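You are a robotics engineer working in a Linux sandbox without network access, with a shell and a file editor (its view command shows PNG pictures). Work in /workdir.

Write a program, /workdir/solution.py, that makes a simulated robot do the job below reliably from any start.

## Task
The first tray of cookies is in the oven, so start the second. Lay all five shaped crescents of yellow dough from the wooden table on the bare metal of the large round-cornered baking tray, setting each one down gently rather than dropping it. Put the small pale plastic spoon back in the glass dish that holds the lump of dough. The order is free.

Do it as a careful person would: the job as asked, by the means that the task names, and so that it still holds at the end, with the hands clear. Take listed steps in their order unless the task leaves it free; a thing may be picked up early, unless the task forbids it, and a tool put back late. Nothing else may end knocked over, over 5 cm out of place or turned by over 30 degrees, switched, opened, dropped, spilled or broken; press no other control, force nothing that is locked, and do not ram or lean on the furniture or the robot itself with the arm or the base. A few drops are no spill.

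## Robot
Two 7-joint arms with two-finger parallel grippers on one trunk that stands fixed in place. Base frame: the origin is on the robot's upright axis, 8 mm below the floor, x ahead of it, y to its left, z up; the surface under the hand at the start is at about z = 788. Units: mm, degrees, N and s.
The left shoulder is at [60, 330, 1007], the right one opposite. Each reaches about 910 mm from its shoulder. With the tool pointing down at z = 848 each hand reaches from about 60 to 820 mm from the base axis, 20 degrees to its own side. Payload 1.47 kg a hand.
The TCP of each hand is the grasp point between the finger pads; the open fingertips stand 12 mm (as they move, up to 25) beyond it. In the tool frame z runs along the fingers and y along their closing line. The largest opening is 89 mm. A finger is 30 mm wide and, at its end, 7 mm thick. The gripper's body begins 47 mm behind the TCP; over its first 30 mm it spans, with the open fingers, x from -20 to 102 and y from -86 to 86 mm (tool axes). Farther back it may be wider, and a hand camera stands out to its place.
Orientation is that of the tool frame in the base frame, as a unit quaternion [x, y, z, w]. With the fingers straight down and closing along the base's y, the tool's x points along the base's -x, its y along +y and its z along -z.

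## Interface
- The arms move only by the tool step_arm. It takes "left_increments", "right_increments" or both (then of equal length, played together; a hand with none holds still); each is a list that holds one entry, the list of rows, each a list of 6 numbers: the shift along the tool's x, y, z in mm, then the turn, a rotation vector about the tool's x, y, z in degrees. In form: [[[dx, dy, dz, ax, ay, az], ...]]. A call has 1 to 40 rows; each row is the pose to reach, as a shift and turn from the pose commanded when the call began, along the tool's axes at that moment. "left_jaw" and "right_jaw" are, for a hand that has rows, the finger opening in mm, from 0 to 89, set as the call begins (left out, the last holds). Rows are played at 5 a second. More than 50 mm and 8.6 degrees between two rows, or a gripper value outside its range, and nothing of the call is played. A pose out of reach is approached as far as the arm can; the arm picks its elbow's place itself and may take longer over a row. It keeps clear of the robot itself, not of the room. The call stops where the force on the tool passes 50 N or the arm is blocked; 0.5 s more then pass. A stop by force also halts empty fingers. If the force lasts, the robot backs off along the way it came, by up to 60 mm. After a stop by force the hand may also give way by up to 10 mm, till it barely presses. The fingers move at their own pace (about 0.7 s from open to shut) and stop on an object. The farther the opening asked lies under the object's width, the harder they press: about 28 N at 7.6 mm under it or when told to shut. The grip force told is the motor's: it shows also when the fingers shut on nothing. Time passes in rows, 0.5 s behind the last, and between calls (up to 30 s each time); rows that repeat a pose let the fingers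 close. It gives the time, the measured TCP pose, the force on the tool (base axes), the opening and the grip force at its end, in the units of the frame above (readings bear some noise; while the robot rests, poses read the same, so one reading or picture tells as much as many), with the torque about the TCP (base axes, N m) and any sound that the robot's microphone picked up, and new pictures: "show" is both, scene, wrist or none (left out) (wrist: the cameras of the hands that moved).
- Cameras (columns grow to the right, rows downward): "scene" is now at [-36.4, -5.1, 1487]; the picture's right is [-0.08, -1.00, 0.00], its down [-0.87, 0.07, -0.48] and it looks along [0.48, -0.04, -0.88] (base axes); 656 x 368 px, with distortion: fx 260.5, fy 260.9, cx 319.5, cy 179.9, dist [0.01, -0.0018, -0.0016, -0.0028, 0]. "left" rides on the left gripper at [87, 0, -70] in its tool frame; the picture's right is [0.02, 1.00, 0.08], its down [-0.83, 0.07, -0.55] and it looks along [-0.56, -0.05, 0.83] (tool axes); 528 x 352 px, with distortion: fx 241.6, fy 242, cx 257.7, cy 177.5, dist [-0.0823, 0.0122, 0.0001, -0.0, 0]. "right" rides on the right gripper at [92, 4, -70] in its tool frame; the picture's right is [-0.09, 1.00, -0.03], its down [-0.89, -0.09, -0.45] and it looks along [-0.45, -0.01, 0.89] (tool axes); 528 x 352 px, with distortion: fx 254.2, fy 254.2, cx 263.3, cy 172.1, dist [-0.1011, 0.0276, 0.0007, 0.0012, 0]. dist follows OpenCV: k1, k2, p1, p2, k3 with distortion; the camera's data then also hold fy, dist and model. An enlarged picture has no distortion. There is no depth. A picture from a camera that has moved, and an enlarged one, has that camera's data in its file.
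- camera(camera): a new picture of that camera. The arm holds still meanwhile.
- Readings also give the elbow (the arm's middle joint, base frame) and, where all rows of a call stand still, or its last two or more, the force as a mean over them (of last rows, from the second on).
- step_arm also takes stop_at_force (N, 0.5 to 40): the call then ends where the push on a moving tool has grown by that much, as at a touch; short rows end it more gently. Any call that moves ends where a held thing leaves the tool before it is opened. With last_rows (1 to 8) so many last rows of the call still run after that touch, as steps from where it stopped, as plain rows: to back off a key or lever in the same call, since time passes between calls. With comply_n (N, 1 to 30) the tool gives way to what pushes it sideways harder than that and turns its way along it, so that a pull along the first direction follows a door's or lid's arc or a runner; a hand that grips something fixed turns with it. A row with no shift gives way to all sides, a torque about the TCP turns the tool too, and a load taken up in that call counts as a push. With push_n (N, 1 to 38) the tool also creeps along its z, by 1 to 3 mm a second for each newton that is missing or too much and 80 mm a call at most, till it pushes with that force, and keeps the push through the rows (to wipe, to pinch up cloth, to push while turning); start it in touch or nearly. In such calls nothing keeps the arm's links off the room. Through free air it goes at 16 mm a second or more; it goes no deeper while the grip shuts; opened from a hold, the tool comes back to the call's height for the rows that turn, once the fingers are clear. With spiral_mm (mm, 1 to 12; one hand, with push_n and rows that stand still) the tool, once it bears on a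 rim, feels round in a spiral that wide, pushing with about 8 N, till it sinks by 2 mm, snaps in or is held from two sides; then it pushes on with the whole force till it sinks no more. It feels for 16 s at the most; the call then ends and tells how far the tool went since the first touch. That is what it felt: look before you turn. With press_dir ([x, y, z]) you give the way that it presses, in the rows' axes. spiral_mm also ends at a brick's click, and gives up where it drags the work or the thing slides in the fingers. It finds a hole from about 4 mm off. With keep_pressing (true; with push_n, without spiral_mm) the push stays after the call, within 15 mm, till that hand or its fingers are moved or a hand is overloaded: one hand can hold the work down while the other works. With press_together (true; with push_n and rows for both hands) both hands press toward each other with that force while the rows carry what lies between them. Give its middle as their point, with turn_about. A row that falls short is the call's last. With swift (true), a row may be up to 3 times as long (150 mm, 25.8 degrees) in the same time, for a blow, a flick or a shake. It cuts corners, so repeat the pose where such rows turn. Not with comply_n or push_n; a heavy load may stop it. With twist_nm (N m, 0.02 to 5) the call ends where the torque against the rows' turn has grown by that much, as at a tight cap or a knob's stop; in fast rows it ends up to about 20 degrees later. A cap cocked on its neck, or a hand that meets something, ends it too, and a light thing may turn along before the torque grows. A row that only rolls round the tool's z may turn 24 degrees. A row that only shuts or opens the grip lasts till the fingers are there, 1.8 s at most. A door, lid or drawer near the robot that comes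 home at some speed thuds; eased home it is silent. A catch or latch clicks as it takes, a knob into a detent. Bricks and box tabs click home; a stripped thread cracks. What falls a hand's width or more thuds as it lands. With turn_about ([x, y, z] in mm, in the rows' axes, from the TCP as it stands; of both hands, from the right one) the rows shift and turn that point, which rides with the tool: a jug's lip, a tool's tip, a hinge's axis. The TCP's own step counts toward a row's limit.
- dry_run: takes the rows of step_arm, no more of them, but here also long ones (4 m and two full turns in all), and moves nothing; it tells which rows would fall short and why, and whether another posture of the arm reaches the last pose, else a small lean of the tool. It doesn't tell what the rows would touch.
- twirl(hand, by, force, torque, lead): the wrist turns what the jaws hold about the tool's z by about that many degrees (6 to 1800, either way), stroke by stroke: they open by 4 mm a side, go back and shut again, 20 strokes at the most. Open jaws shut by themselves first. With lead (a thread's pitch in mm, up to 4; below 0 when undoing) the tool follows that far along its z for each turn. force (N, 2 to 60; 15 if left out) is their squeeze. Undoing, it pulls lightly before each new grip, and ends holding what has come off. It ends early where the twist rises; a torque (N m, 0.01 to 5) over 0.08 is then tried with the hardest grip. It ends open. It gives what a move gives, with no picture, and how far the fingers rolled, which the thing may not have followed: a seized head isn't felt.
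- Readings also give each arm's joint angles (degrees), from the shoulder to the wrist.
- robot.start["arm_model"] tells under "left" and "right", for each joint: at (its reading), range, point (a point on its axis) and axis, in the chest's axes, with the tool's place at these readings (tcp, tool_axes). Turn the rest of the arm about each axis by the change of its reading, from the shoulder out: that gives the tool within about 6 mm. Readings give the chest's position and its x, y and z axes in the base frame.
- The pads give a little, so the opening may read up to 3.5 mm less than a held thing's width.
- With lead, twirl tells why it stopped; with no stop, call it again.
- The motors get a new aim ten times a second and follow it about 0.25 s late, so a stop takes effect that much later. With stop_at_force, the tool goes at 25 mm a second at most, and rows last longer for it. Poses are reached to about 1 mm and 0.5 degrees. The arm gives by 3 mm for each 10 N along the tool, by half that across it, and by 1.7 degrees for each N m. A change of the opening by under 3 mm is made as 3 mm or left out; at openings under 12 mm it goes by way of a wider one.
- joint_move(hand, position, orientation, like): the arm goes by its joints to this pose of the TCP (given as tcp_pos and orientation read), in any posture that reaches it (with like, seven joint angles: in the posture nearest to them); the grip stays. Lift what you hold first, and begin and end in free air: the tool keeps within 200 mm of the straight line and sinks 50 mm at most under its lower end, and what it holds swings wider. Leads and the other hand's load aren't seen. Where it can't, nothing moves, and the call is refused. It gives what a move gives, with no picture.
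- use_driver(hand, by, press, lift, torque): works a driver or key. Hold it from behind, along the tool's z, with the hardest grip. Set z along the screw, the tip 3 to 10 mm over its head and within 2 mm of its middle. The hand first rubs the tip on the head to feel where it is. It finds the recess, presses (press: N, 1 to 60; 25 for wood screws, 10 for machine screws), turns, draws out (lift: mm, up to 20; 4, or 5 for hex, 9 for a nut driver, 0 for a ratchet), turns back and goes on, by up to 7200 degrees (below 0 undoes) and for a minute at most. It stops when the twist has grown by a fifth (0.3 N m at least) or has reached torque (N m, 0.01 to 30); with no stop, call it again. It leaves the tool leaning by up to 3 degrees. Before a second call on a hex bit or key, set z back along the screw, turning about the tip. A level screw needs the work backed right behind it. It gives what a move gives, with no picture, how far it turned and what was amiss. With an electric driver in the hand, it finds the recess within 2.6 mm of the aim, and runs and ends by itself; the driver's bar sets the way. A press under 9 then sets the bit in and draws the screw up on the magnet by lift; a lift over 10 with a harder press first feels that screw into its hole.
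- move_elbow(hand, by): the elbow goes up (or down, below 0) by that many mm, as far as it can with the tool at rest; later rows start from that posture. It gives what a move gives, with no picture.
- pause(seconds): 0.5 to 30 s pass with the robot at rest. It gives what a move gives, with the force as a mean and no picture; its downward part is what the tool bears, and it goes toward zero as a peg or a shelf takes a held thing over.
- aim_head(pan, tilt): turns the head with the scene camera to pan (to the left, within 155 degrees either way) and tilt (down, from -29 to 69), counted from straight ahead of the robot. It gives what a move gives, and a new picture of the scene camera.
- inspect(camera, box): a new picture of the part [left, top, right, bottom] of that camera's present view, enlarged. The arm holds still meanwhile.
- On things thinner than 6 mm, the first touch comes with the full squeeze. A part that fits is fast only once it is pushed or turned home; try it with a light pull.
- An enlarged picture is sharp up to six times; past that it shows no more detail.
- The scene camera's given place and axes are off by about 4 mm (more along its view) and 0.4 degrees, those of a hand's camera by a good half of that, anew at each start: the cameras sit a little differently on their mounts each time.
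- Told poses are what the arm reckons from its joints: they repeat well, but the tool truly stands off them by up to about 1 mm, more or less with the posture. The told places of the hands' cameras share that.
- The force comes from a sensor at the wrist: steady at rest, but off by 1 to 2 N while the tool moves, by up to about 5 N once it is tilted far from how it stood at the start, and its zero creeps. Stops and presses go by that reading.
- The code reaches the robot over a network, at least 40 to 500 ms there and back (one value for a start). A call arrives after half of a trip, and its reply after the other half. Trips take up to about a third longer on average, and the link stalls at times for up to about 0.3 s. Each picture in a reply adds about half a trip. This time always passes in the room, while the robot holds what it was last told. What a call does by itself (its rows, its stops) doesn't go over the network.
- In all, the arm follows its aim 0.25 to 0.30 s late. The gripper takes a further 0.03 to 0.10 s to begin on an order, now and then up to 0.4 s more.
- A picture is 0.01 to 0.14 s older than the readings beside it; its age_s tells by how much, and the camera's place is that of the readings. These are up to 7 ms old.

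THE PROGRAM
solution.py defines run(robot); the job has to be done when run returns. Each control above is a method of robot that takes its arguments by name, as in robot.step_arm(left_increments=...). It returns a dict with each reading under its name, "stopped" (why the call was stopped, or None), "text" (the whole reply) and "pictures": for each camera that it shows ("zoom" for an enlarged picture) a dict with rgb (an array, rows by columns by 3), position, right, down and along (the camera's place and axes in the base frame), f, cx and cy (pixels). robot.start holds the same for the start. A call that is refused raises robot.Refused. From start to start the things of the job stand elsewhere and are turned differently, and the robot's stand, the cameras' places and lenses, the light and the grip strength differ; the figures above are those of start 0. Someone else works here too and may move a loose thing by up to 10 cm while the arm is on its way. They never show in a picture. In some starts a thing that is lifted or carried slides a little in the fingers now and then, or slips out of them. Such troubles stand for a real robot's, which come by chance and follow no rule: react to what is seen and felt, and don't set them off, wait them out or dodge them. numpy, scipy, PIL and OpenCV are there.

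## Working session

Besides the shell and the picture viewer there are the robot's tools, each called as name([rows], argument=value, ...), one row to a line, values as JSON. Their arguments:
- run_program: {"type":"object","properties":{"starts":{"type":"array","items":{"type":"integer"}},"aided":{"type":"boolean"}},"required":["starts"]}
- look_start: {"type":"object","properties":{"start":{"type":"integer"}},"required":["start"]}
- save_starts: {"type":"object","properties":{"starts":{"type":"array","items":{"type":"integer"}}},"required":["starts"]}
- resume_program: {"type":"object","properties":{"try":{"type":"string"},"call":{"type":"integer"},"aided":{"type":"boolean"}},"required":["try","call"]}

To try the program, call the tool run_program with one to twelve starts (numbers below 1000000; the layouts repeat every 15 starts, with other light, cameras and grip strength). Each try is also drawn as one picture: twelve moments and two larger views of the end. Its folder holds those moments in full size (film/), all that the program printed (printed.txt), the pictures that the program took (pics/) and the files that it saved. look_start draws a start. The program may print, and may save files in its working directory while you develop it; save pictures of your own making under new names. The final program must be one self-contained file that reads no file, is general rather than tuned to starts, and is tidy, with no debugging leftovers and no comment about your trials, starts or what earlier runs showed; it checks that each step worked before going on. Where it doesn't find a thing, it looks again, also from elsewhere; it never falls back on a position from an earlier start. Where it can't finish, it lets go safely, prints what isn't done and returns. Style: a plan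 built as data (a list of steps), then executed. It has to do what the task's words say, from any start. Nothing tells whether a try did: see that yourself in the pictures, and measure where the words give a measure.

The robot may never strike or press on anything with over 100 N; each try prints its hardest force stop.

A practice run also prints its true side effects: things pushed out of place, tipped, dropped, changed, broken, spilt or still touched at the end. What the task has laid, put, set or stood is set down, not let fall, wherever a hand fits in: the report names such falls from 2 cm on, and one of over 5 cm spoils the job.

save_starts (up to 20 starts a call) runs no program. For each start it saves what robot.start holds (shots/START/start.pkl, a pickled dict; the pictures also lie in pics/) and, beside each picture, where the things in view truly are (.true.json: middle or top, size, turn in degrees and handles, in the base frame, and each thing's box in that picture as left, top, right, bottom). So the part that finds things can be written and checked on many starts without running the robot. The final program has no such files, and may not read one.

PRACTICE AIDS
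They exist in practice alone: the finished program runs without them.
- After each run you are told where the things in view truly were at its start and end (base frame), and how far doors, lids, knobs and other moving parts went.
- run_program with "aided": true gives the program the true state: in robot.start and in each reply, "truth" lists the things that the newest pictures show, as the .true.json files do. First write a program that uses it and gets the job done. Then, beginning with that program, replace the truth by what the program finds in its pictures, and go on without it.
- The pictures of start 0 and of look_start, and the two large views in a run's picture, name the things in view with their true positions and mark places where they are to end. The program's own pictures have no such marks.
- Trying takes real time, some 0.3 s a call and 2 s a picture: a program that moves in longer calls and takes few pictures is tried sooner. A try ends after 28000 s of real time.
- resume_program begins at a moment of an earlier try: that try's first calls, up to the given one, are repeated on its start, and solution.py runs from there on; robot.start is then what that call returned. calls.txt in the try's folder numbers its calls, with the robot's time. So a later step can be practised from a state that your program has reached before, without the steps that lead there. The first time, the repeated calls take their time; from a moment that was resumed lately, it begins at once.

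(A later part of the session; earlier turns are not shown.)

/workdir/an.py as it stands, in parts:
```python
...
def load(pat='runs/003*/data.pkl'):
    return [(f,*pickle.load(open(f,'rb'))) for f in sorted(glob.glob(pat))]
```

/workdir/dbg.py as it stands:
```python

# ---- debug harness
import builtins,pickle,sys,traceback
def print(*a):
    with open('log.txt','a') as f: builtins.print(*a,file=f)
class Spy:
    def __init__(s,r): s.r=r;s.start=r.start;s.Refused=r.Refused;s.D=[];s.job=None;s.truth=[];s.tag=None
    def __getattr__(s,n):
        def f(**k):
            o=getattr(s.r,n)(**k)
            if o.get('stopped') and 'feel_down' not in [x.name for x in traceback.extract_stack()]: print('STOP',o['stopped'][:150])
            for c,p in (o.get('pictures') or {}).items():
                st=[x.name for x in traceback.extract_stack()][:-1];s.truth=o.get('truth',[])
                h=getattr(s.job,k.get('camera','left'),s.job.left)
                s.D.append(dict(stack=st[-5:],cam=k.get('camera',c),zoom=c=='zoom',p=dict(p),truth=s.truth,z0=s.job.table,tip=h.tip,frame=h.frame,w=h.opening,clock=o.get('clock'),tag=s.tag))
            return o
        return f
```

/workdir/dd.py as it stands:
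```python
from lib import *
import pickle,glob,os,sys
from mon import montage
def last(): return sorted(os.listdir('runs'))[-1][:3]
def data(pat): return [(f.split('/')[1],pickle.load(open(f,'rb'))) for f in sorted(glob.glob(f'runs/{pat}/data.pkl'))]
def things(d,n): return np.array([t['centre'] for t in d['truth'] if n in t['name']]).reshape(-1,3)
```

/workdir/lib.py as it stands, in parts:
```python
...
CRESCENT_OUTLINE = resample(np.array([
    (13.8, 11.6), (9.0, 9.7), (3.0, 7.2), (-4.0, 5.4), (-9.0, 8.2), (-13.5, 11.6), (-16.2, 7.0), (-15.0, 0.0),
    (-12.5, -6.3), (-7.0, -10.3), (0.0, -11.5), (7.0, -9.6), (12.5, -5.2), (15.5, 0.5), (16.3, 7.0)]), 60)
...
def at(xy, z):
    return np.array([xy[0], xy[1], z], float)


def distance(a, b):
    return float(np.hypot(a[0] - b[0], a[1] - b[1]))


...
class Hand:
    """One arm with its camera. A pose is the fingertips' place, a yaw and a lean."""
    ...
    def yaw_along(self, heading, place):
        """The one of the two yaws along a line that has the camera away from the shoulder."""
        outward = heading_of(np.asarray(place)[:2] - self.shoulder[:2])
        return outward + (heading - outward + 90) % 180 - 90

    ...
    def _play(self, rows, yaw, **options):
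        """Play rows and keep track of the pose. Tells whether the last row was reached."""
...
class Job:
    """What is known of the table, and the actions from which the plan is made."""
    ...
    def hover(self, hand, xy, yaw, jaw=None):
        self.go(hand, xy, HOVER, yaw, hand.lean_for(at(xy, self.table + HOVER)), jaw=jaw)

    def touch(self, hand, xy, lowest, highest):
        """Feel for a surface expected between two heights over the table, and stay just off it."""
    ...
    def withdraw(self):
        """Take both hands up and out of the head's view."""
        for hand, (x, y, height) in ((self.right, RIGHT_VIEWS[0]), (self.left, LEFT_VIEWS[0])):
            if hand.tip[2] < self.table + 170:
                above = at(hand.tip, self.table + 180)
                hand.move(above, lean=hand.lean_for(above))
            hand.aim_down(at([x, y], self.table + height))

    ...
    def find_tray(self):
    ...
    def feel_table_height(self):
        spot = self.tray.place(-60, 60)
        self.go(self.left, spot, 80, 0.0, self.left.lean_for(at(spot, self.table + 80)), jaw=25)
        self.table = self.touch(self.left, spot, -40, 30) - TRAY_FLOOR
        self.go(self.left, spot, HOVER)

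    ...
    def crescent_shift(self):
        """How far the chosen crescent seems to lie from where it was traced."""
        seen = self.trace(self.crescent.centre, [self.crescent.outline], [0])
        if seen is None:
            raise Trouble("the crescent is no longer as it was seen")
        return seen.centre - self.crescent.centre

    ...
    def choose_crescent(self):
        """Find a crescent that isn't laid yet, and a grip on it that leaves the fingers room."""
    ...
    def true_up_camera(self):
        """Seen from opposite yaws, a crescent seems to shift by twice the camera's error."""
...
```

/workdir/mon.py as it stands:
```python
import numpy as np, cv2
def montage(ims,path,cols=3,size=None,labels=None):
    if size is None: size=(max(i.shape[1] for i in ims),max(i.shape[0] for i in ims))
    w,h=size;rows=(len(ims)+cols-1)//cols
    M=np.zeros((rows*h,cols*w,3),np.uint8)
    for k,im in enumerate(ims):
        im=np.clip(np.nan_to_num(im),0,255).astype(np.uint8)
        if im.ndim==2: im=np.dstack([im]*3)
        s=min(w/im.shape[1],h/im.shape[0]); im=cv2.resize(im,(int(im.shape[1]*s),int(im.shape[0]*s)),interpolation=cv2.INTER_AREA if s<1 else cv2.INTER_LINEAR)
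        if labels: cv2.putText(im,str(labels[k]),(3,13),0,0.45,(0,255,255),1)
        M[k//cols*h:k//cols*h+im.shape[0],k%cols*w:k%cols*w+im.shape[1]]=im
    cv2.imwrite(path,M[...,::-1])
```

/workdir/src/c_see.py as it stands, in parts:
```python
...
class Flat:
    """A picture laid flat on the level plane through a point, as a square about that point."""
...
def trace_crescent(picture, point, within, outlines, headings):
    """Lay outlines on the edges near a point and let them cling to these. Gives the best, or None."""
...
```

```bash
cd /workdir; R=$(ls runs | tail -1 | cut -c1-3); tail -n 30 runs/$R*/log.txt
```

```text
==> runs/013_start15/log.txt <==
cal [ 0.4 -1.3 -0. ] tray [4. 4.]
TROUBLE the left hand didn't get to [710.  71.] r0 room 18 gap 0.5 sq 4.0 g 17.4 limb 17 lean 0 13.7 [751.0, 257.0, 794.0] 13.0 [708.  76. 829.]
[175.4, -74.8, -103.4, 48.3, -69.5, 90.4, 22.6] [349.1, 302.0, 1071.9] ]
left joints allow a turn about the tool's z of: [200.0, -150.0]
chest position: [0.2, 0.0, 1007.0]
chest axes: [[1.0, 0.0001, 0.0], [-0.0001, 1.0, 0.0], [0.0, 0.0, 1.0]]
head pan, tilt: [-8.0, 54.9]
REL 1 r0 room 48 gap 0.5 sq 4.0 g 17.7 limb 18 lean 0 w 13.7 z 48.0 d [ 2 -5] h 14.0
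REL 0 r0 room 118 gap 0.5 sq 4.0 g 17.7 limb 17 lean 0 w 13.7 z 48.0 d [-1  2] h 14.0
REL 1 r1 room 39 gap 0.5 sq 4.0 g 14.2 limb 17 lean 0 w 9.2 z 44.0 d [46 13] h 20.0
REL 0 r0 room 136 gap 0.5 sq 4.0 g 16.2 limb 18 lean 0 w 12.0 z 48.0 d [1 1] h 14.0

==> runs/013_start20/log.txt <==
cal [-3.  -4.1  0. ] tray [3. 4.]
REL 0 r0 room 18 gap 0.5 sq 4.0 g 18.1 limb 17 lean 0 w 13.6 z 45.0 d [0 2] h 13.0
REL 1 r0 room 105 gap 0.5 sq 4.0 g 18.1 limb 18 lean 0 w 13.6 z 45.0 d [-1  2] h 13.0
REL 0 r0 room 10 gap 0.5 sq 4.0 g 17.7 limb 17 lean 0 w 13.6 z 45.0 d [0 1] h 13.0
REL 1 r0 room 133 gap 0.5 sq 4.0 g 17.7 limb 17 lean 0 w 13.9 z 46.0 d [-1  2] h 13.0
REL 0 r0 room 97 gap 0.5 sq 4.0 g 18.2 limb 16 lean 0 w 13.9 z 46.0 d [2 4] h 12.0

==> runs/013_start21/log.txt <==
cal [0.8 0.9 0. ] tray [ 9. -1.]
REL 0 r0 room 18 gap 0.5 sq 4.0 g 18.1 limb 17 lean 0 w 13.7 z 47.0 d [0 3] h 14.0
REL 1 r0 room 51 gap 0.5 sq 4.0 g 17.9 limb 17 lean 0 w 13.7 z 45.0 d [ 0 -4] h 14.0
REL 0 r0 room 6 gap 0.5 sq 4.0 g 18.0 limb 18 lean 0 w 14.0 z 47.0 d [0 2] h 14.0
REL 1 r0 room 107 gap 0.5 sq 4.0 g 18.0 limb 18 lean 8 w 14.0 z 44.0 d [21 23] h 13.0
TROUBLE the crescent didn't come up with the fingers r0 room 35 gap 0.5 sq 4.0 g 18.6 limb 17 lean 0 14.0 [762.0, 222.0, 788.0] 15.0 [754. 212. 824.]
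REL 1 r0 room 37 gap 0.5 sq 4.0 g 12.7 limb 18 lean 0 w 2.2 z 46.0 d [-2  1] h 23.0
TROUBLE no crescent was found on the table r0 room 37 gap 0.5 sq 4.0 g 12.7 limb 18 lean 30 88.9 [474.0, 66.0, 791.0] 16.0 [349. 368. 999.]
TROUBLE no crescent was found on the table r0 room 37 gap 0.5 sq 4.0 g 12.7 limb 18 lean 30 88.9 [676.0, 19.0, 791.0] 17.0 [819. 171. 999.]

==> runs/013_start22/log.txt <==
cal [-2.1 -2.7 -0. ] tray [2. 0.]
REL 0 r0 room 83 gap 0.5 sq 4.0 g 18.2 limb 18 lean 0 w 14.1 z 45.0 d [1 2] h 13.0
REL 1 r0 room 42 gap 0.5 sq 4.0 g 18.4 limb 19 lean 0 w 14.1 z 45.0 d [-2  3] h 13.0
REL 0 r0 room 67 gap 0.5 sq 4.0 g 18.3 limb 18 lean 0 w 14.1 z 44.0 d [ 1 -3] h 13.0
REL 1 r0 room 76 gap 0.5 sq 4.0 g 18.5 limb 19 lean 0 w 14.1 z 46.0 d [13 10] h 13.0
TROUBLE the crescent didn't come up with the fingers r0 room 158 gap 0.5 sq 4.0 g 17.7 limb 18 lean 0 14.1 [312.0, 331.0, 790.0] 16.0 [299. 334. 825.]
TROUBLE no crescent was found on the table r0 room 158 gap 0.5 sq 4.0 g 17.7 limb 18 lean 29 88.9 [312.0, 331.0, 790.0] 16.0 [ 579.  419. 1000.]
TROUBLE no crescent was found on the table r0 room 158 gap 0.5 sq 4.0 g 17.7 limb 18 lean 30 88.5 [694.0, 61.0, 792.0] 16.0 [ 837.  227. 1000.]
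TROUBLE no crescent was found on the table r0 room 158 gap 0.5 sq 4.0 g 17.7 limb 18 lean 29 88.9 [312.0, 331.0, 790.0] 16.0 [ 347.  402. 1001.]

==> runs/013_start23/log.txt <==
cal [-3.8 -1.2 -0. ] tray [ 8. -3.]
REL 1 r0 room 62 gap 0.5 sq 4.0 g 18.1 limb 18 lean 0 w 13.6 z 45.0 d [23  3] h 20.0
REL 0 r0 room 28 gap 0.5 sq 4.0 g 18.1 limb 18 lean 0 w 13.6 z 46.0 d [0 4] h 13.0
REL 1 r0 room 11 gap 0.5 sq 4.0 g 17.9 limb 18 lean 8 w 13.9 z 44.0 d [0 1] h 13.0
TROUBLE the left hand didn't get to [ 557. -129.] r0 room 92 gap 0.5 sq 4.0 g 18.3 limb 17 lean 0 13.9 [528.0, -22.0, 781.0] 16.0 [541. -79. 815.]
[175.2, -75.8, -94.3, 78.7, -75.1, 88.5, 117.8] [347.9, 302.0, 1075.0]  1293.1]
left joints allow a turn about the tool's z of: [290.0, -50.0]
chest position: [0.0, -0.1, 1007.0]
chest axes: [[1.0, 0.0, 0.0], [0.0, 1.0, 0.0], [0.0, 0.0, 1.0]]
head pan, tilt: [-8.1, 55.1]
TROUBLE the left hand didn't get to [ 532. -141.] r0 room 54 gap 0.5 sq 4.0 g 18.1 limb 16 lean 7 13.6 [547.0, -82.0, 782.0] 18.0 [ 563. -103.  815.]
[175.5, -80.1, -90.7, 78.9, -84.2, 85.4, 112.5] [352.1, 300.0, 1056.9] ]
left joints allow a turn about the tool's z of: [280.0, -60.0]
chest position: [0.0, -0.1, 1007.0]
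chest axes: [[1.0, -0.0001, 0.0], [0.0001, 1.0, 0.0], [0.0, 0.0, 1.0]]
head pan, tilt: [-8.1, 55.1]
TROUBLE no crescent was found on the table r0 room 54 gap 0.5 sq 4.0 g 18.1 limb 16 lean 29 88.3 [630.0, -75.0, 784.0] 23.0 [806. 257. 990.]
TROUBLE no crescent was found on the table r0 room 54 gap 0.5 sq 4.0 g 18.1 limb 16 lean 29 88.7 [528.0, -22.0, 781.0] 16.0 [439. 158. 990.]
TROUBLE no crescent was found on the table r0 room 54 gap 0.5 sq 4.0 g 18.1 limb 16 lean 30 88.3 [528.0, -22.0, 781.0] 16.0 [439. 157. 989.]

==> runs/013_start24/log.txt <==
cal [-3.2 -3.9  0. ] tray [4. 2.]
REL 0 r0 room 52 gap 0.5 sq 4.0 g 18.3 limb 18 lean 0 w 14.1 z 47.0 d [-2  5] h 14.0
REL 1 r0 room 136 gap 0.5 sq 4.0 g 17.6 limb 17 lean 0 w 14.1 z 44.0 d [21 14] h 14.0
REL 0 r0 room 18 gap 0.5 sq 4.0 g 18.0 limb 18 lean 0 w 14.1 z 48.0 d [0 1] h 14.0
REL 1 r0 room 64 gap 0.5 sq 4.0 g 18.1 limb 18 lean 0 w 14.1 z 48.0 d [2 5] h 13.0
REL 0 r0 room 44 gap 0.5 sq 4.0 g 17.6 limb 17 lean 18 w 14.1 z 41.0 d [1 2] h 13.0
```

```bash
cd /workdir; python - <<'E'
from dd import *
s=pickle.load(open('shots/0/start.pkl','rb'));print(np.round(s['arm_model']['left']['range']).tolist())
ims=[];lab=[]
for f,D in data('013*'):
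    n=0;sc=[]
    for i,d in enumerate(D):
        if d['zoom'] and 'choose_crescent' in d['stack']:
            c=things(d,'cres');xy=d['p']['position'][:2]
            if len(c):
                T=[t for t in d['truth'] if 'cres' in t['name']][np.argmin(np.hypot(*(c[:,:2]-xy).T))];c=np.array(T['centre'])
            true=len(c) and distance(c,xy)<20
            m=trace_crescent(d['p'],at(xy,d['z0']+6),18,[CRESCENT_OUTLINE*s for s in(.93,1,1.07)],np.arange(0,360,5))
            if m and not true: sc.append(m.score)
            if true and (T['top_z']-d['z0']>14.5) and n<3:
                n+=1;F=Flat(d['p'],c,28,.2);im=F.rgb.copy()
                if m: cv2.polylines(im,[np.int32((m.outline-F.xy[0,0])/F.step+.5)],True,(0,0,255),1)
                ims.append(im);lab.append('%s %d %.2f'%(f[9:],i,m.score if m else 0))
        if 'release' in d['stack'] and f[9:] in('21','22','23','15'): ims.append(Flat(d['p'],at(d['tip'],d['z0']+9),40,.3).rgb);lab.append(f[9:])
    print(f,'false',np.sort(sc)[::-1][:5].round(2))
montage(ims,'v/m0.png',9,(170,170),lab)
E
```

```text
[[-175.0, 175.0], [-116.0, 118.0], [-175.0, 175.0], [-3.0, 181.0], [-175.0, 175.0], [-95.0, 178.0], [-175.0, 175.0]]
013_start15 false [0.64 0.64 0.63 0.63 0.63]
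013_start20 false []
013_start21 false [0.64 0.63 0.63 0.63 0.61]
013_start22 false [0.66 0.65 0.64 0.64 0.64]
013_start23 false [0.7  0.67 0.66 0.66 0.64]
013_start24 false []
```

View /workdir/v/m0.png

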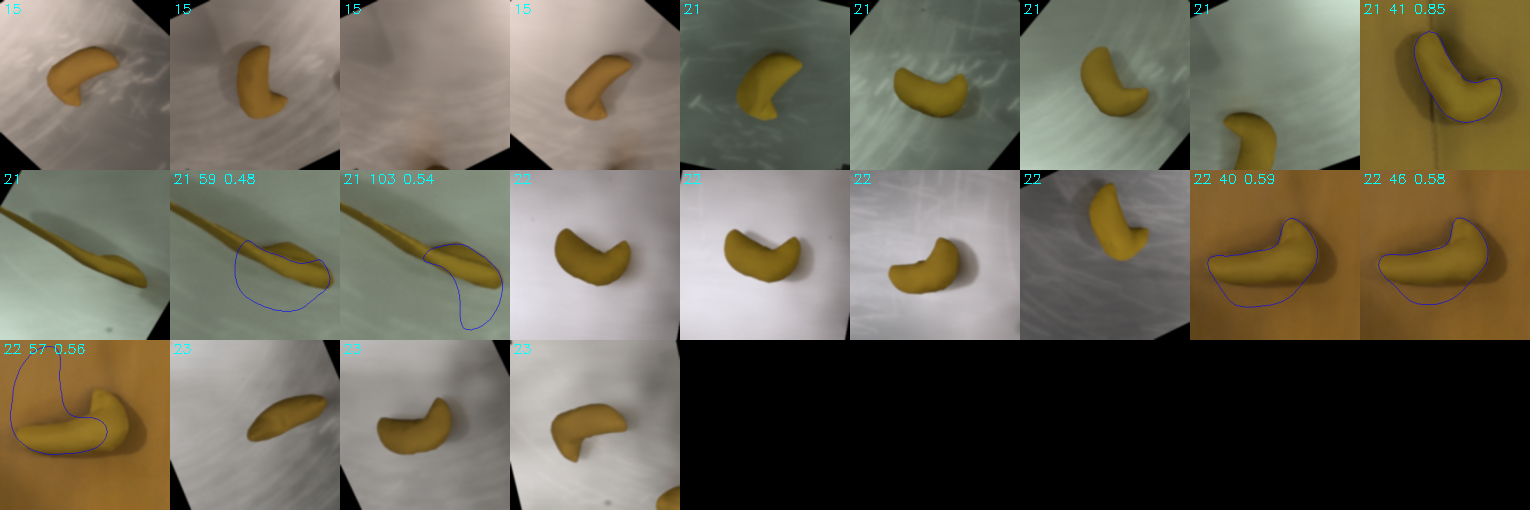

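```bash
cd /workdir; cat > ex9.py <<'E'
def run(robot):
    L=Hand(robot,'left');rng=np.random.default_rng(0);D=[]
    def jaw(tag,w,rows=1,dz=0):
        w0,t0=L.opening,L.reading['clock']
        L._play([[0,0,dz,0,0,0]]*rows,L.yaw,left_jaw=float(w));D.append((tag,w0,w,L.opening,L.reading['clock']-t0))
    for k in range(40):
        jaw('open',26+rng.uniform(-2,2));jaw('one',14+rng.uniform(-1,1))
    for k in range(40):
        jaw('open',26+rng.uniform(-2,2));jaw('moving',14+rng.uniform(-1,1),1,2*(-1)**k)
    for k in range(30):
        jaw('open',26+rng.uniform(-2,2))
        for w in(18,14):jaw('s%d'%w,w+rng.uniform(-.5,.5))
    for w in np.arange(13,7.9,-.5):
        for k in range(2): jaw('open',22);jaw('low',w)
    pickle.dump(D,open('data.pkl','wb'))
E
cat lib.py dbg.py ex9.py > solution.py
```

```text
(no output)
```

run_program(starts=[22,21], aided=true)

```text
start 22: the program ran to its end; ended at 362 s after 294 calls; force stops 0; side effects: none; picture: runs/014_start22/film.png
truly, at the start (base frame, mm): dough crescent middle [680.0, 340.0, 790.0]; round-cornered baking tray middle [606.0, -12.0, 799.0], turned 97.0 degrees; dough crescent middle [749.0, 313.0, 790.0]; dough crescent middle [423.0, 295.0, 789.0]; dough crescent middle [578.0, 392.0, 790.0]; dough crescent middle [312.0, 332.0, 790.0]; plastic spoon middle [331.0, -486.0, 786.0], turned -85.0 degrees; glass dish middle [575.0, -383.0, 806.0], turned -87.0 degrees; dough bit middle [553.0, -356.0, 794.0]; dough bit middle [587.0, -358.0, 793.0]; dough lump middle [582.0, -407.0, 804.0]
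truly, at the end (base frame, mm): dough crescent middle [680.0, 340.0, 790.0]; round-cornered baking tray middle [606.0, -12.0, 799.0], turned 97.0 degrees; dough crescent middle [749.0, 313.0, 790.0]; dough crescent middle [423.0, 295.0, 789.0]; dough crescent middle [578.0, 392.0, 790.0]; dough crescent middle [312.0, 332.0, 790.0]; plastic spoon middle [331.0, -486.0, 786.0], turned -85.0 degrees; glass dish middle [575.0, -383.0, 806.0], turned -87.0 degrees; dough bit middle [553.0, -356.0, 794.0]; dough bit middle [587.0, -358.0, 793.0]; dough lump middle [582.0, -407.0, 804.0]

start 21: the program ran to its end; ended at 346 s after 294 calls; force stops 0; side effects: none; picture: runs/014_start21/film.png
truly, at the start (base frame, mm): dough crescent middle [278.0, 282.0, 788.0]; round-cornered baking tray middle [567.0, -32.0, 797.0], turned -95.0 degrees; dough crescent middle [414.0, 237.0, 788.0]; dough crescent middle [763.0, 222.0, 788.0]; dough crescent middle [808.0, 346.0, 788.0]; dough crescent middle [347.0, 229.0, 788.0]; plastic spoon middle [413.0, -561.0, 784.0], turned 29.0 degrees; glass dish middle [658.0, -446.0, 804.0], turned -14.0 degrees; dough bit middle [638.0, -429.0, 791.0]; dough bit middle [626.0, -461.0, 792.0]; dough lump middle [683.0, -447.0, 802.0]
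truly, at the end (base frame, mm): dough crescent middle [278.0, 282.0, 788.0]; round-cornered baking tray middle [567.0, -32.0, 797.0], turned -95.0 degrees; dough crescent middle [414.0, 237.0, 788.0]; dough crescent middle [763.0, 222.0, 788.0]; dough crescent middle [808.0, 346.0, 788.0]; dough crescent middle [347.0, 229.0, 788.0]; plastic spoon middle [413.0, -561.0, 784.0], turned 29.0 degrees; glass dish middle [658.0, -446.0, 804.0], turned -14.0 degrees; dough bit middle [638.0, -429.0, 791.0]; dough bit middle [626.0, -461.0, 792.0]; dough lump middle [683.0, -447.0, 802.0]
```

```bash
cd /workdir; cat > t6.py <<'E'
from dd import *
import matplotlib;matplotlib.use('Agg');import matplotlib.pyplot as P
fig,A=P.subplots(2,3,figsize=(15,7))
for a,(f,D) in zip(A,data(last()+'*')):
    for tag in dict.fromkeys(d[0] for d in D):
        X=np.array([d[1:] for d in D if d[0]==tag])
        a[0].plot(X[:,1],X[:,2]-X[:,1],'.',label=tag);a[1].plot(X[:,3],X[:,2]-X[:,1],'.');a[2].plot(abs(X[:,1]-X[:,0]).clip(0,17),abs(X[:,2]-X[:,0]).clip(0,20),'.')
    a[0].legend()
P.tight_layout();P.savefig('v/m0.png',dpi=90)
E
python t6.py
```

```text
Traceback (most recent call last):
  File "/workdir/t6.py", line 2, in <module>
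    import matplotlib;matplotlib.use('Agg');import matplotlib.pyplot as P
    ^^^^^^^^^^^^^^^^^
ModuleNotFoundError: No module named 'matplotlib'
```

View /workdir/v/m0.png

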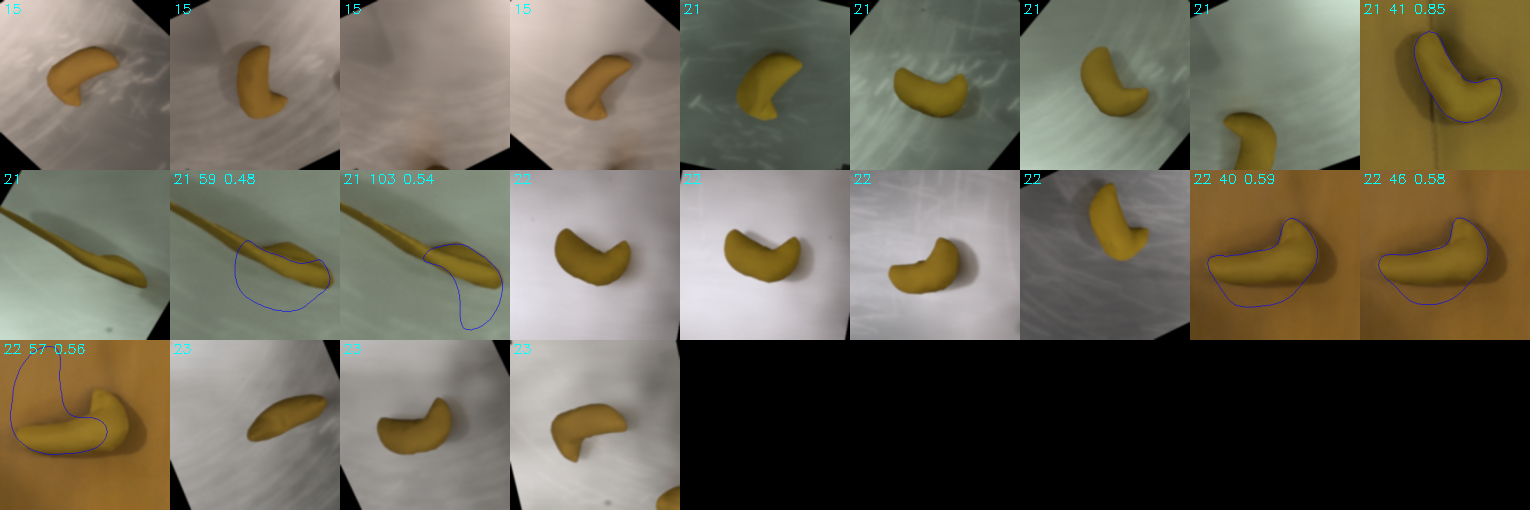

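```bash
cd /workdir; cat > t6.py <<'E'
from dd import *
for f,D in data(last()+'*'):
    for tag in dict.fromkeys(d[0] for d in D):
        X=np.array([d[1:] for d in D if d[0]==tag]);X=X[np.argsort(X[:,1])]
        if tag=='open': print(tag,np.percentile(X[:,2]-X[:,1],[0,10,50,90,100]).round(1));continue
        if tag=='low' or (tag=='one' and '22' in f): print(tag,*['%.1f>%.1f/%.1f'%tuple(x[1:]) for x in X])
        else: print(tag,'err',np.sort(X[:,2]-X[:,1])[[0,1,2,10,20,-3,-2,-1]].round(1),'t',np.sort(X[:,3])[[0,10,20,-5,-4,-3,-2,-1]].round(1))
E
python t6.py; python - <<'E'
import re
for r in ('21','22','20'):
    L=[l.split() for l in open(f'/workdir/runs/013_start{r}/calls.txt') if l[0].isdigit()]
    n=[l[3] for l in L];t=[float(l[1]) for l in L]
    print(r,[round(t[i+5]-t[i+4],1) for i in range(len(n)-8) if n[i]=='inspect' and n[i+1:i+7]==['step_arm']*6 and n[i+7]=='inspect' and t[i+3]-t[i+2]>1.5])
E
```

```text
open [-0.9 -0.5 -0.2  0.3  0.6]
one err [-0.4 -0.3 -0.3 -0.2 -0.   0.5  0.5  0.6] t [1.1 1.1 1.1 1.2 1.2 1.2 1.2 1.2]
moving err [-0.6 -0.5 -0.4 -0.1 -0.   0.3  0.4  0.5] t [0.9 1.4 1.4 1.5 1.5 1.5 1.5 1.5]
s18 err [-0.7 -0.7 -0.7 -0.3 -0.   0.3  0.3  0.4] t [1.1 1.1 1.2 1.2 1.2 1.2 1.2 1.2]
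s14 err [-0.6 -0.6 -0.6 -0.4  0.1  0.4  0.4  0.4] t [0.9 1.1 1.4 1.5 1.5 1.5 1.5 1.5]
low 8.0>7.9/1.1 8.0>8.3/1.1 8.5>9.7/1.1 8.5>8.6/1.1 9.0>9.7/1.1 9.0>8.6/1.1 9.5>9.4/1.1 9.5>8.6/1.1 10.0>9.4/1.1 10.0>9.7/1.1 10.5>10.8/1.2 10.5>10.8/1.1 11.0>10.8/1.1 11.0>10.8/1.2 11.5>11.5/1.1 11.5>11.5/1.1 12.0>11.5/1.1 12.0>11.5/1.1 12.5>13.0/1.1 12.5>13.0/1.1 13.0>13.0/1.1 13.0>13.0/1.1
open [-0.7 -0.5 -0.1  0.5  0.7]
one 13.0>12.9/1.2 13.0>12.9/1.2 13.1>12.9/1.1 13.1>12.9/1.2 13.1>12.9/1.2 13.2>12.9/1.2 13.2>12.9/1.2 13.3>12.9/1.1 13.4>12.9/1.2 13.4>14.1/1.2 13.5>14.1/1.2 13.5>14.1/1.2 13.6>14.1/1.2 13.6>14.1/1.3 13.7>14.1/1.2 13.7>14.1/1.3 13.8>14.1/1.2 13.8>14.1/1.2 13.8>14.1/1.2 13.9>14.1/1.2 13.9>13.7/1.2 14.1>14.1/1.2 14.2>14.1/1.2 14.2>14.1/1.2 14.3>14.1/1.1 14.3>14.1/1.1 14.3>14.1/1.2 14.4>14.8/1.2 14.5>14.8/1.2 14.6>14.8/1.2 14.7>14.8/1.2 14.8>14.8/1.2 14.8>14.8/1.1 14.8>14.8/1.2 14.9>14.8/1.2 14.9>14.8/1.3 14.9>14.8/1.2 14.9>14.8/1.3 15.0>14.8/1.2 15.0>14.8/1.1
moving err [-0.4 -0.4 -0.3 -0.1 -0.   0.5  0.6  0.6] t [0.9 1.5 1.5 1.5 1.6 1.6 1.6 1.6]
s18 err [-0.9 -0.8 -0.7 -0.3 -0.1  0.3  0.3  0.4] t [1.1 1.2 1.2 1.2 1.3 1.3 1.4 1.6]
s14 err [-0.7 -0.6 -0.5 -0.3  0.1  0.4  0.5  0.5] t [0.9 1.2 1.5 1.5 1.5 1.5 1.6 1.7]
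low 8.0>8.0/1.2 8.0>8.0/1.2 8.5>9.5/1.3 8.5>8.7/1.2 9.0>9.5/1.2 9.0>8.7/1.2 9.5>9.1/1.2 9.5>8.7/1.2 10.0>10.3/1.2 10.0>9.1/1.1 10.5>10.3/1.3 10.5>10.3/1.2 11.0>10.6/1.1 11.0>10.6/1.2 11.5>11.8/1.2 11.5>11.8/1.2 12.0>11.8/1.2 12.0>11.8/1.2 12.5>12.9/1.3 12.5>12.9/1.2 13.0>12.9/1.1 13.0>12.9/1.2
21 [1.1, 5.7, 1.1, 1.1, 1.9, 1.3]
22 [1.2, 1.2, 1.2, 1.1, 1.9]
20 [1.2, 1.1, 1.2, 1.1, 1.2]
```

```bash
cd /workdir; python - <<'E'
import re,glob
for r in sorted(glob.glob('runs/01[0123]_*')):
    L=[l.split() for l in open(f'{r}/calls.txt') if l[0].isdigit()]
    n=[l[3] for l in L];t=[float(l[1]) for l in L]
    if '010' in r:
        d=[round(t[i+4]-t[i+3],1) for i in range(len(n)-8) if n[i]=='inspect' and n[i+1:i+6]==['step_arm']*5 and n[i+6]=='camera']
        o=[]
        for l,x in zip(open(r+'/log.txt'),d):
            w=l.split();k=w.index('g');z=int(re.search(r'held \[\S+ \S+ (\S+)\]',l)[1]);o.append('%.1f>%s/%s%s'%(float(w[k+1])-float(w[2]),w[k+2],x,'X' if z>10 else ''))
        print(r,*o)
    else: print(r,[round(t[i+5]-t[i+4],1) for i in range(len(n)-7) if n[i]=='inspect' and n[i+1:i+7]==['step_arm']*6 and n[i+7]=='inspect' and t[i+3]-t[i+2]>1.5])
E
```

```text
runs/010_start0 16.8>16.8/1.2 15.8>16.1/1.3 16.7>16.3/1.2X 15.1>14.7/5.9 15.7>15.6/1.3
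runs/010_start1 18.3>18.0/6.0X 14.4>14.1/1.4 13.8>14.1/2.1 14.2>14.1/1.4 13.8>14.3/1.4
runs/010_start2 16.5>16.0/1.0 15.4>15.1/1.1 15.7>16.0/1.0 15.6>15.1/1.0 17.2>17.3/5.6
runs/010_start3 14.5>13.9/1.0 14.5>13.9/1.1 17.3>17.2/1.1X 14.1>13.9/1.1 14.5>14.4/1.0
runs/010_start4 14.1>14.1/1.3 14.3>14.1/5.6 14.8>15.2/1.0X 14.6>14.1/1.0 14.6>14.1/1.0
runs/010_start5 14.6>14.8/5.9 14.6>15.1/1.2 15.5>15.1/1.3 14.4>14.0/1.3 14.4>14.0/1.3
runs/011_start15 [5.7, 1.0, 1.0, 1.0]
runs/011_start21 [1.1, 5.7, 1.2, 5.7, 1.2]
runs/011_start23 [1.2, 5.8, 1.2, 1.3, 1.2]
runs/012_start15 [1.0]
runs/012_start20 [1.2]
runs/012_start22 [5.7]
runs/012_start23 [1.2]
runs/012_start24 [1.1]
runs/012_start30 [1.3]
runs/012_start35 [5.6]
runs/012_start43 [1.1]
runs/012_start55 [1.1]
runs/012_start58 [1.0]
runs/013_start15 [1.0, 1.0, 1.0, 1.0, 1.0]
runs/013_start20 [1.2, 1.1, 1.2, 1.1, 1.2]
runs/013_start21 [1.1, 5.7, 1.1, 1.1, 1.9, 1.3]
runs/013_start22 [1.2, 1.2, 1.2, 1.1, 1.9]
runs/013_start23 [1.2, 1.2, 1.2, 1.3, 1.3]
runs/013_start24 [1.2, 1.2, 5.7, 3.3, 1.1, 1.9]
```

```bash
cd /workdir; cat > ex9.py <<'E'
GAP=0.5
def run(robot):
    robot=Spy(robot);J=robot.job=Job(robot);L=J.left
    def jaw(w,dz=0):
        t0=L.reading['clock'];L._play([[0,0,dz,0,0,0]],L.yaw,left_jaw=float(w));return L.opening,round(L.reading['clock']-t0,1),L.reading['left_grasp_force']
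    def js(t): print(t,np.round(L.reading['left_joint angles'][:3]).astype(int))
    try:
        J.withdraw();js('up');J.find_tray();J.feel_table_height();js('feel');J.choose_crescent();js('top');J.true_up_camera();js('cal')
        E={}
        for w in np.arange(13.2,14.8,.15): jaw(26);E[round(w,2)]=jaw(w)[0]-w
        hi,lo=max(E,key=E.get),min(E,key=E.get);print('hi',hi,E[hi].round(2),'lo',lo,E[lo].round(2))
        for k in range(5):
            J.withdraw();J.choose_crescent();g=J.grip;J.laid.append(J.crescent.centre)
            J.hover(L,J.crescent.centre,L.yaw_along(g.heading,g.centre),jaw=55);xy=g.centre+J.crescent_shift();js('hover')
            J.hover(L,xy,L.yaw,jaw=26);J.touch(L,xy,-5,16);w=(hi,lo)[k%2];o=[]
            for n in range(12):
                r=jaw(w)
                if n==0 or r[1]>1.5 or abs(r[0]-w)>1: o.append((n,*r))
                if r[1]>1.7 and not hasattr(J,'said'): J.said=1;print([l for l in L.reading['text'].split('\n') if l.split(':')[0] not in L.reading])
                jaw(26)
            J.hover(L,xy,L.yaw);print(k,w,o)
    except Exception: print(traceback.format_exc()[-600:])
E
cat lib.py dbg.py ex9.py > solution.py
```

```text
(no output)
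```

run_program(starts=[22,21,24], aided=true)

```text
start 22: the program ran to its end; ended at 367 s after 228 calls; force stops 0; side effects: none; picture: runs/015_start22/film.png
truly, at the start (base frame, mm): dough crescent middle [680.0, 340.0, 790.0]; round-cornered baking tray middle [606.0, -12.0, 799.0], turned 97.0 degrees; dough crescent middle [749.0, 313.0, 790.0]; dough crescent middle [423.0, 295.0, 789.0]; dough crescent middle [578.0, 392.0, 790.0]; dough crescent middle [312.0, 332.0, 790.0]; plastic spoon middle [331.0, -486.0, 786.0], turned -85.0 degrees; glass dish middle [575.0, -383.0, 806.0], turned -87.0 degrees; dough bit middle [553.0, -356.0, 794.0]; dough bit middle [587.0, -358.0, 793.0]; dough lump middle [582.0, -407.0, 804.0]
truly, at the end (base frame, mm): dough crescent middle [684.0, 347.0, 791.0]; round-cornered baking tray middle [606.0, -12.0, 799.0], turned 97.0 degrees; dough crescent middle [746.0, 317.0, 790.0]; dough crescent middle [423.0, 295.0, 790.0]; dough crescent middle [587.0, 391.0, 790.0]; dough crescent middle [318.0, 323.0, 790.0]; plastic spoon middle [331.0, -486.0, 786.0], turned -85.0 degrees; glass dish middle [575.0, -383.0, 806.0], turned -87.0 degrees; dough lump middle [582.0, -407.0, 804.0]; mixer speed slider middle [756.0, -623.0, 938.0], slid to 0.0 (shut 0.0, open 24.0); dough bit middle [553.0, -356.0, 794.0]; dough bit middle [587.0, -358.0, 793.0]; hand mixer middle [728.0, -629.0, 859.0], turned -82.0 degrees
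truly, parts that move: mixer speed slider slides from 0 (shut) to 24 (open) mm: 0 at the start, 0 to 0 on the way, 0 at the end

start 21: the program ran to its end; ended at 324 s after 228 calls; force stops 0; side effects: none; picture: runs/015_start21/film.png
truly, at the start (base frame, mm): dough crescent middle [278.0, 282.0, 788.0]; round-cornered baking tray middle [567.0, -32.0, 797.0], turned -95.0 degrees; dough crescent middle [414.0, 237.0, 788.0]; dough crescent middle [763.0, 222.0, 788.0]; dough crescent middle [808.0, 346.0, 788.0]; dough crescent middle [347.0, 229.0, 788.0]; plastic spoon middle [413.0, -561.0, 784.0], turned 29.0 degrees; glass dish middle [658.0, -446.0, 804.0], turned -14.0 degrees; dough bit middle [638.0, -429.0, 791.0]; dough bit middle [626.0, -461.0, 792.0]; dough lump middle [683.0, -447.0, 802.0]
truly, at the end (base frame, mm): dough crescent middle [278.0, 282.0, 788.0]; round-cornered baking tray middle [567.0, -32.0, 797.0], turned -95.0 degrees; dough crescent middle [414.0, 236.0, 788.0]; dough crescent middle [762.0, 222.0, 788.0]; dough crescent middle [788.0, 325.0, 789.0]; dough crescent middle [347.0, 229.0, 788.0]; plastic spoon middle [413.0, -561.0, 784.0], turned 29.0 degrees; glass dish middle [658.0, -446.0, 804.0], turned -14.0 degrees; mixer speed slider middle [634.0, -689.0, 936.0], slid to 0.0 (shut 0.0, open 24.0); dough bit middle [626.0, -461.0, 792.0]; dough bit middle [638.0, -429.0, 791.0]; dough lump middle [683.0, -447.0, 802.0]; hand mixer middle [605.0, -691.0, 857.0], turned -88.0 degrees
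truly, parts that move: mixer speed slider slides from 0 (shut) to 24 (open) mm: 0 at the start, 0 to 0 on the way, 0 at the end

start 24: the program ran to its end; ended at 322 s after 228 calls; force stops 0; side effects: none; picture: runs/015_start24/film.png
truly, at the start (base frame, mm): dough crescent middle [525.0, 248.0, 788.0]; round-cornered baking tray middle [596.0, -155.0, 797.0], turned -92.0 degrees; dough crescent middle [626.0, 170.0, 788.0]; dough crescent middle [812.0, 116.0, 788.0]; dough crescent middle [666.0, 84.0, 788.0]; dough crescent middle [354.0, 193.0, 788.0]; plastic spoon middle [335.0, -653.0, 784.0], turned 92.0 degrees; glass dish middle [560.0, -520.0, 804.0], turned -101.0 degrees; dough bit middle [545.0, -488.0, 792.0]; dough bit middle [577.0, -499.0, 791.0]
truly, at the end (base frame, mm): dough crescent middle [525.0, 247.0, 788.0]; round-cornered baking tray middle [596.0, -155.0, 797.0], turned -92.0 degrees; dough crescent middle [629.0, 169.0, 790.0]; dough crescent middle [811.0, 116.0, 788.0]; dough crescent middle [670.0, 86.0, 789.0]; dough crescent middle [356.0, 200.0, 789.0]; plastic spoon middle [335.0, -653.0, 784.0], turned 92.0 degrees; glass dish middle [560.0, -520.0, 804.0], turned -101.0 degrees; dough bit middle [545.0, -488.0, 792.0]; dough lump middle [561.0, -545.0, 802.0]; dough bit middle [577.0, -499.0, 791.0]; mixer speed slider middle [612.0, -818.0, 936.0], slid to 0.0 (shut 0.0, open 24.0)
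truly, parts that move: mixer speed slider slides from 0 (shut) to 24 (open) mm: 0 at the start, 0 to 0 on the way, 0 at the end
```

```bash
cd /workdir; R=$(ls runs | tail -1 | cut -c1-3); tail -n 30 runs/$R*/log.txt
```

```text
==> runs/015_start21/log.txt <==
up [ 46 -30 -28]
feel [ 54  21 -22]
top [ 41 -56 -14]
cal [ 50 -12 -35]
hi 14.25 0.55 lo 14.1 -0.4
hover [ 91 -37 -74]
[]
0 14.25 [(0, 14.0, 1.2, 0.7), (1, 14.0, 5.7, 0.2)]
hover [ 36 -49 -27]
1 14.1 [(0, 14.0, 1.1, 0.4), (3, 14.0, 5.7, 0.1)]
hover [ 48 -26 -30]
2 14.25 [(0, 14.0, 1.1, 0.1)]
hover [  9  63 -27]
3 14.1 [(0, 14.0, 1.1, 0.0), (2, 14.0, 5.7, 0.3)]
hover [ 20  63 -28]
4 14.25 [(0, 14.0, 1.1, 0.6)]

==> runs/015_start22/log.txt <==
up [ 12 -26  -2]
feel [23 24  9]
top [ 11 -20 -20]
cal [ 42  26 -54]
hi 13.5 0.6 lo 13.35 -0.45
hover [ 120  -31 -120]
[]
0 13.5 [(0, 13.7, 5.7, 0.1), (1, 13.7, 5.8, 0.5), (3, 13.7, 5.8, 0.3), (5, 14.1, 5.8, 0.1)]
hover [ 146  -45 -132]
1 13.35 [(0, 13.3, 1.1, 0.5), (6, 13.3, 5.7, 0.3), (10, 13.7, 5.7, 0.1), (11, 12.9, 1.9, 0.0)]
hover [ 118   26 -113]
2 13.5 [(0, 14.1, 2.0, 0.0)]
hover [ 158  -64 -125]
3 13.35 [(0, 11.0, 1.4, 1.0), (6, 13.3, 5.8, 0.0), (8, 13.7, 5.7, 0.3)]
hover [ 49 -55 -52]
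4 13.5 [(0, 14.1, 1.2, 0.2), (3, 13.3, 5.8, 0.1)]

==> runs/015_start24/log.txt <==
up [  5 -26   3]
feel [26 40 21]
top [ 4 -6 14]
cal [ 25  29 -11]
hi 13.5 0.6 lo 13.35 -0.65
hover [16 29 -1]
[]
0 13.5 [(0, 14.1, 1.1, 0.2), (1, 14.1, 5.8, 0.3), (2, 11.6, 1.3, 0.1)]
hover [12  9 -2]
1 13.35 [(0, 11.2, 1.3, 0.6)]
hover [13 43 14]
2 13.5 [(0, 14.1, 1.9, 0.0)]
hover [ -4 -21  30]
3 13.35 [(0, 13.7, 1.1, 0.0), (1, 12.7, 1.9, 0.0)]
hover [ 8 65 19]
4 13.5 [(0, 14.1, 1.2, 0.7), (1, 13.1, 5.7, 0.3)]
```

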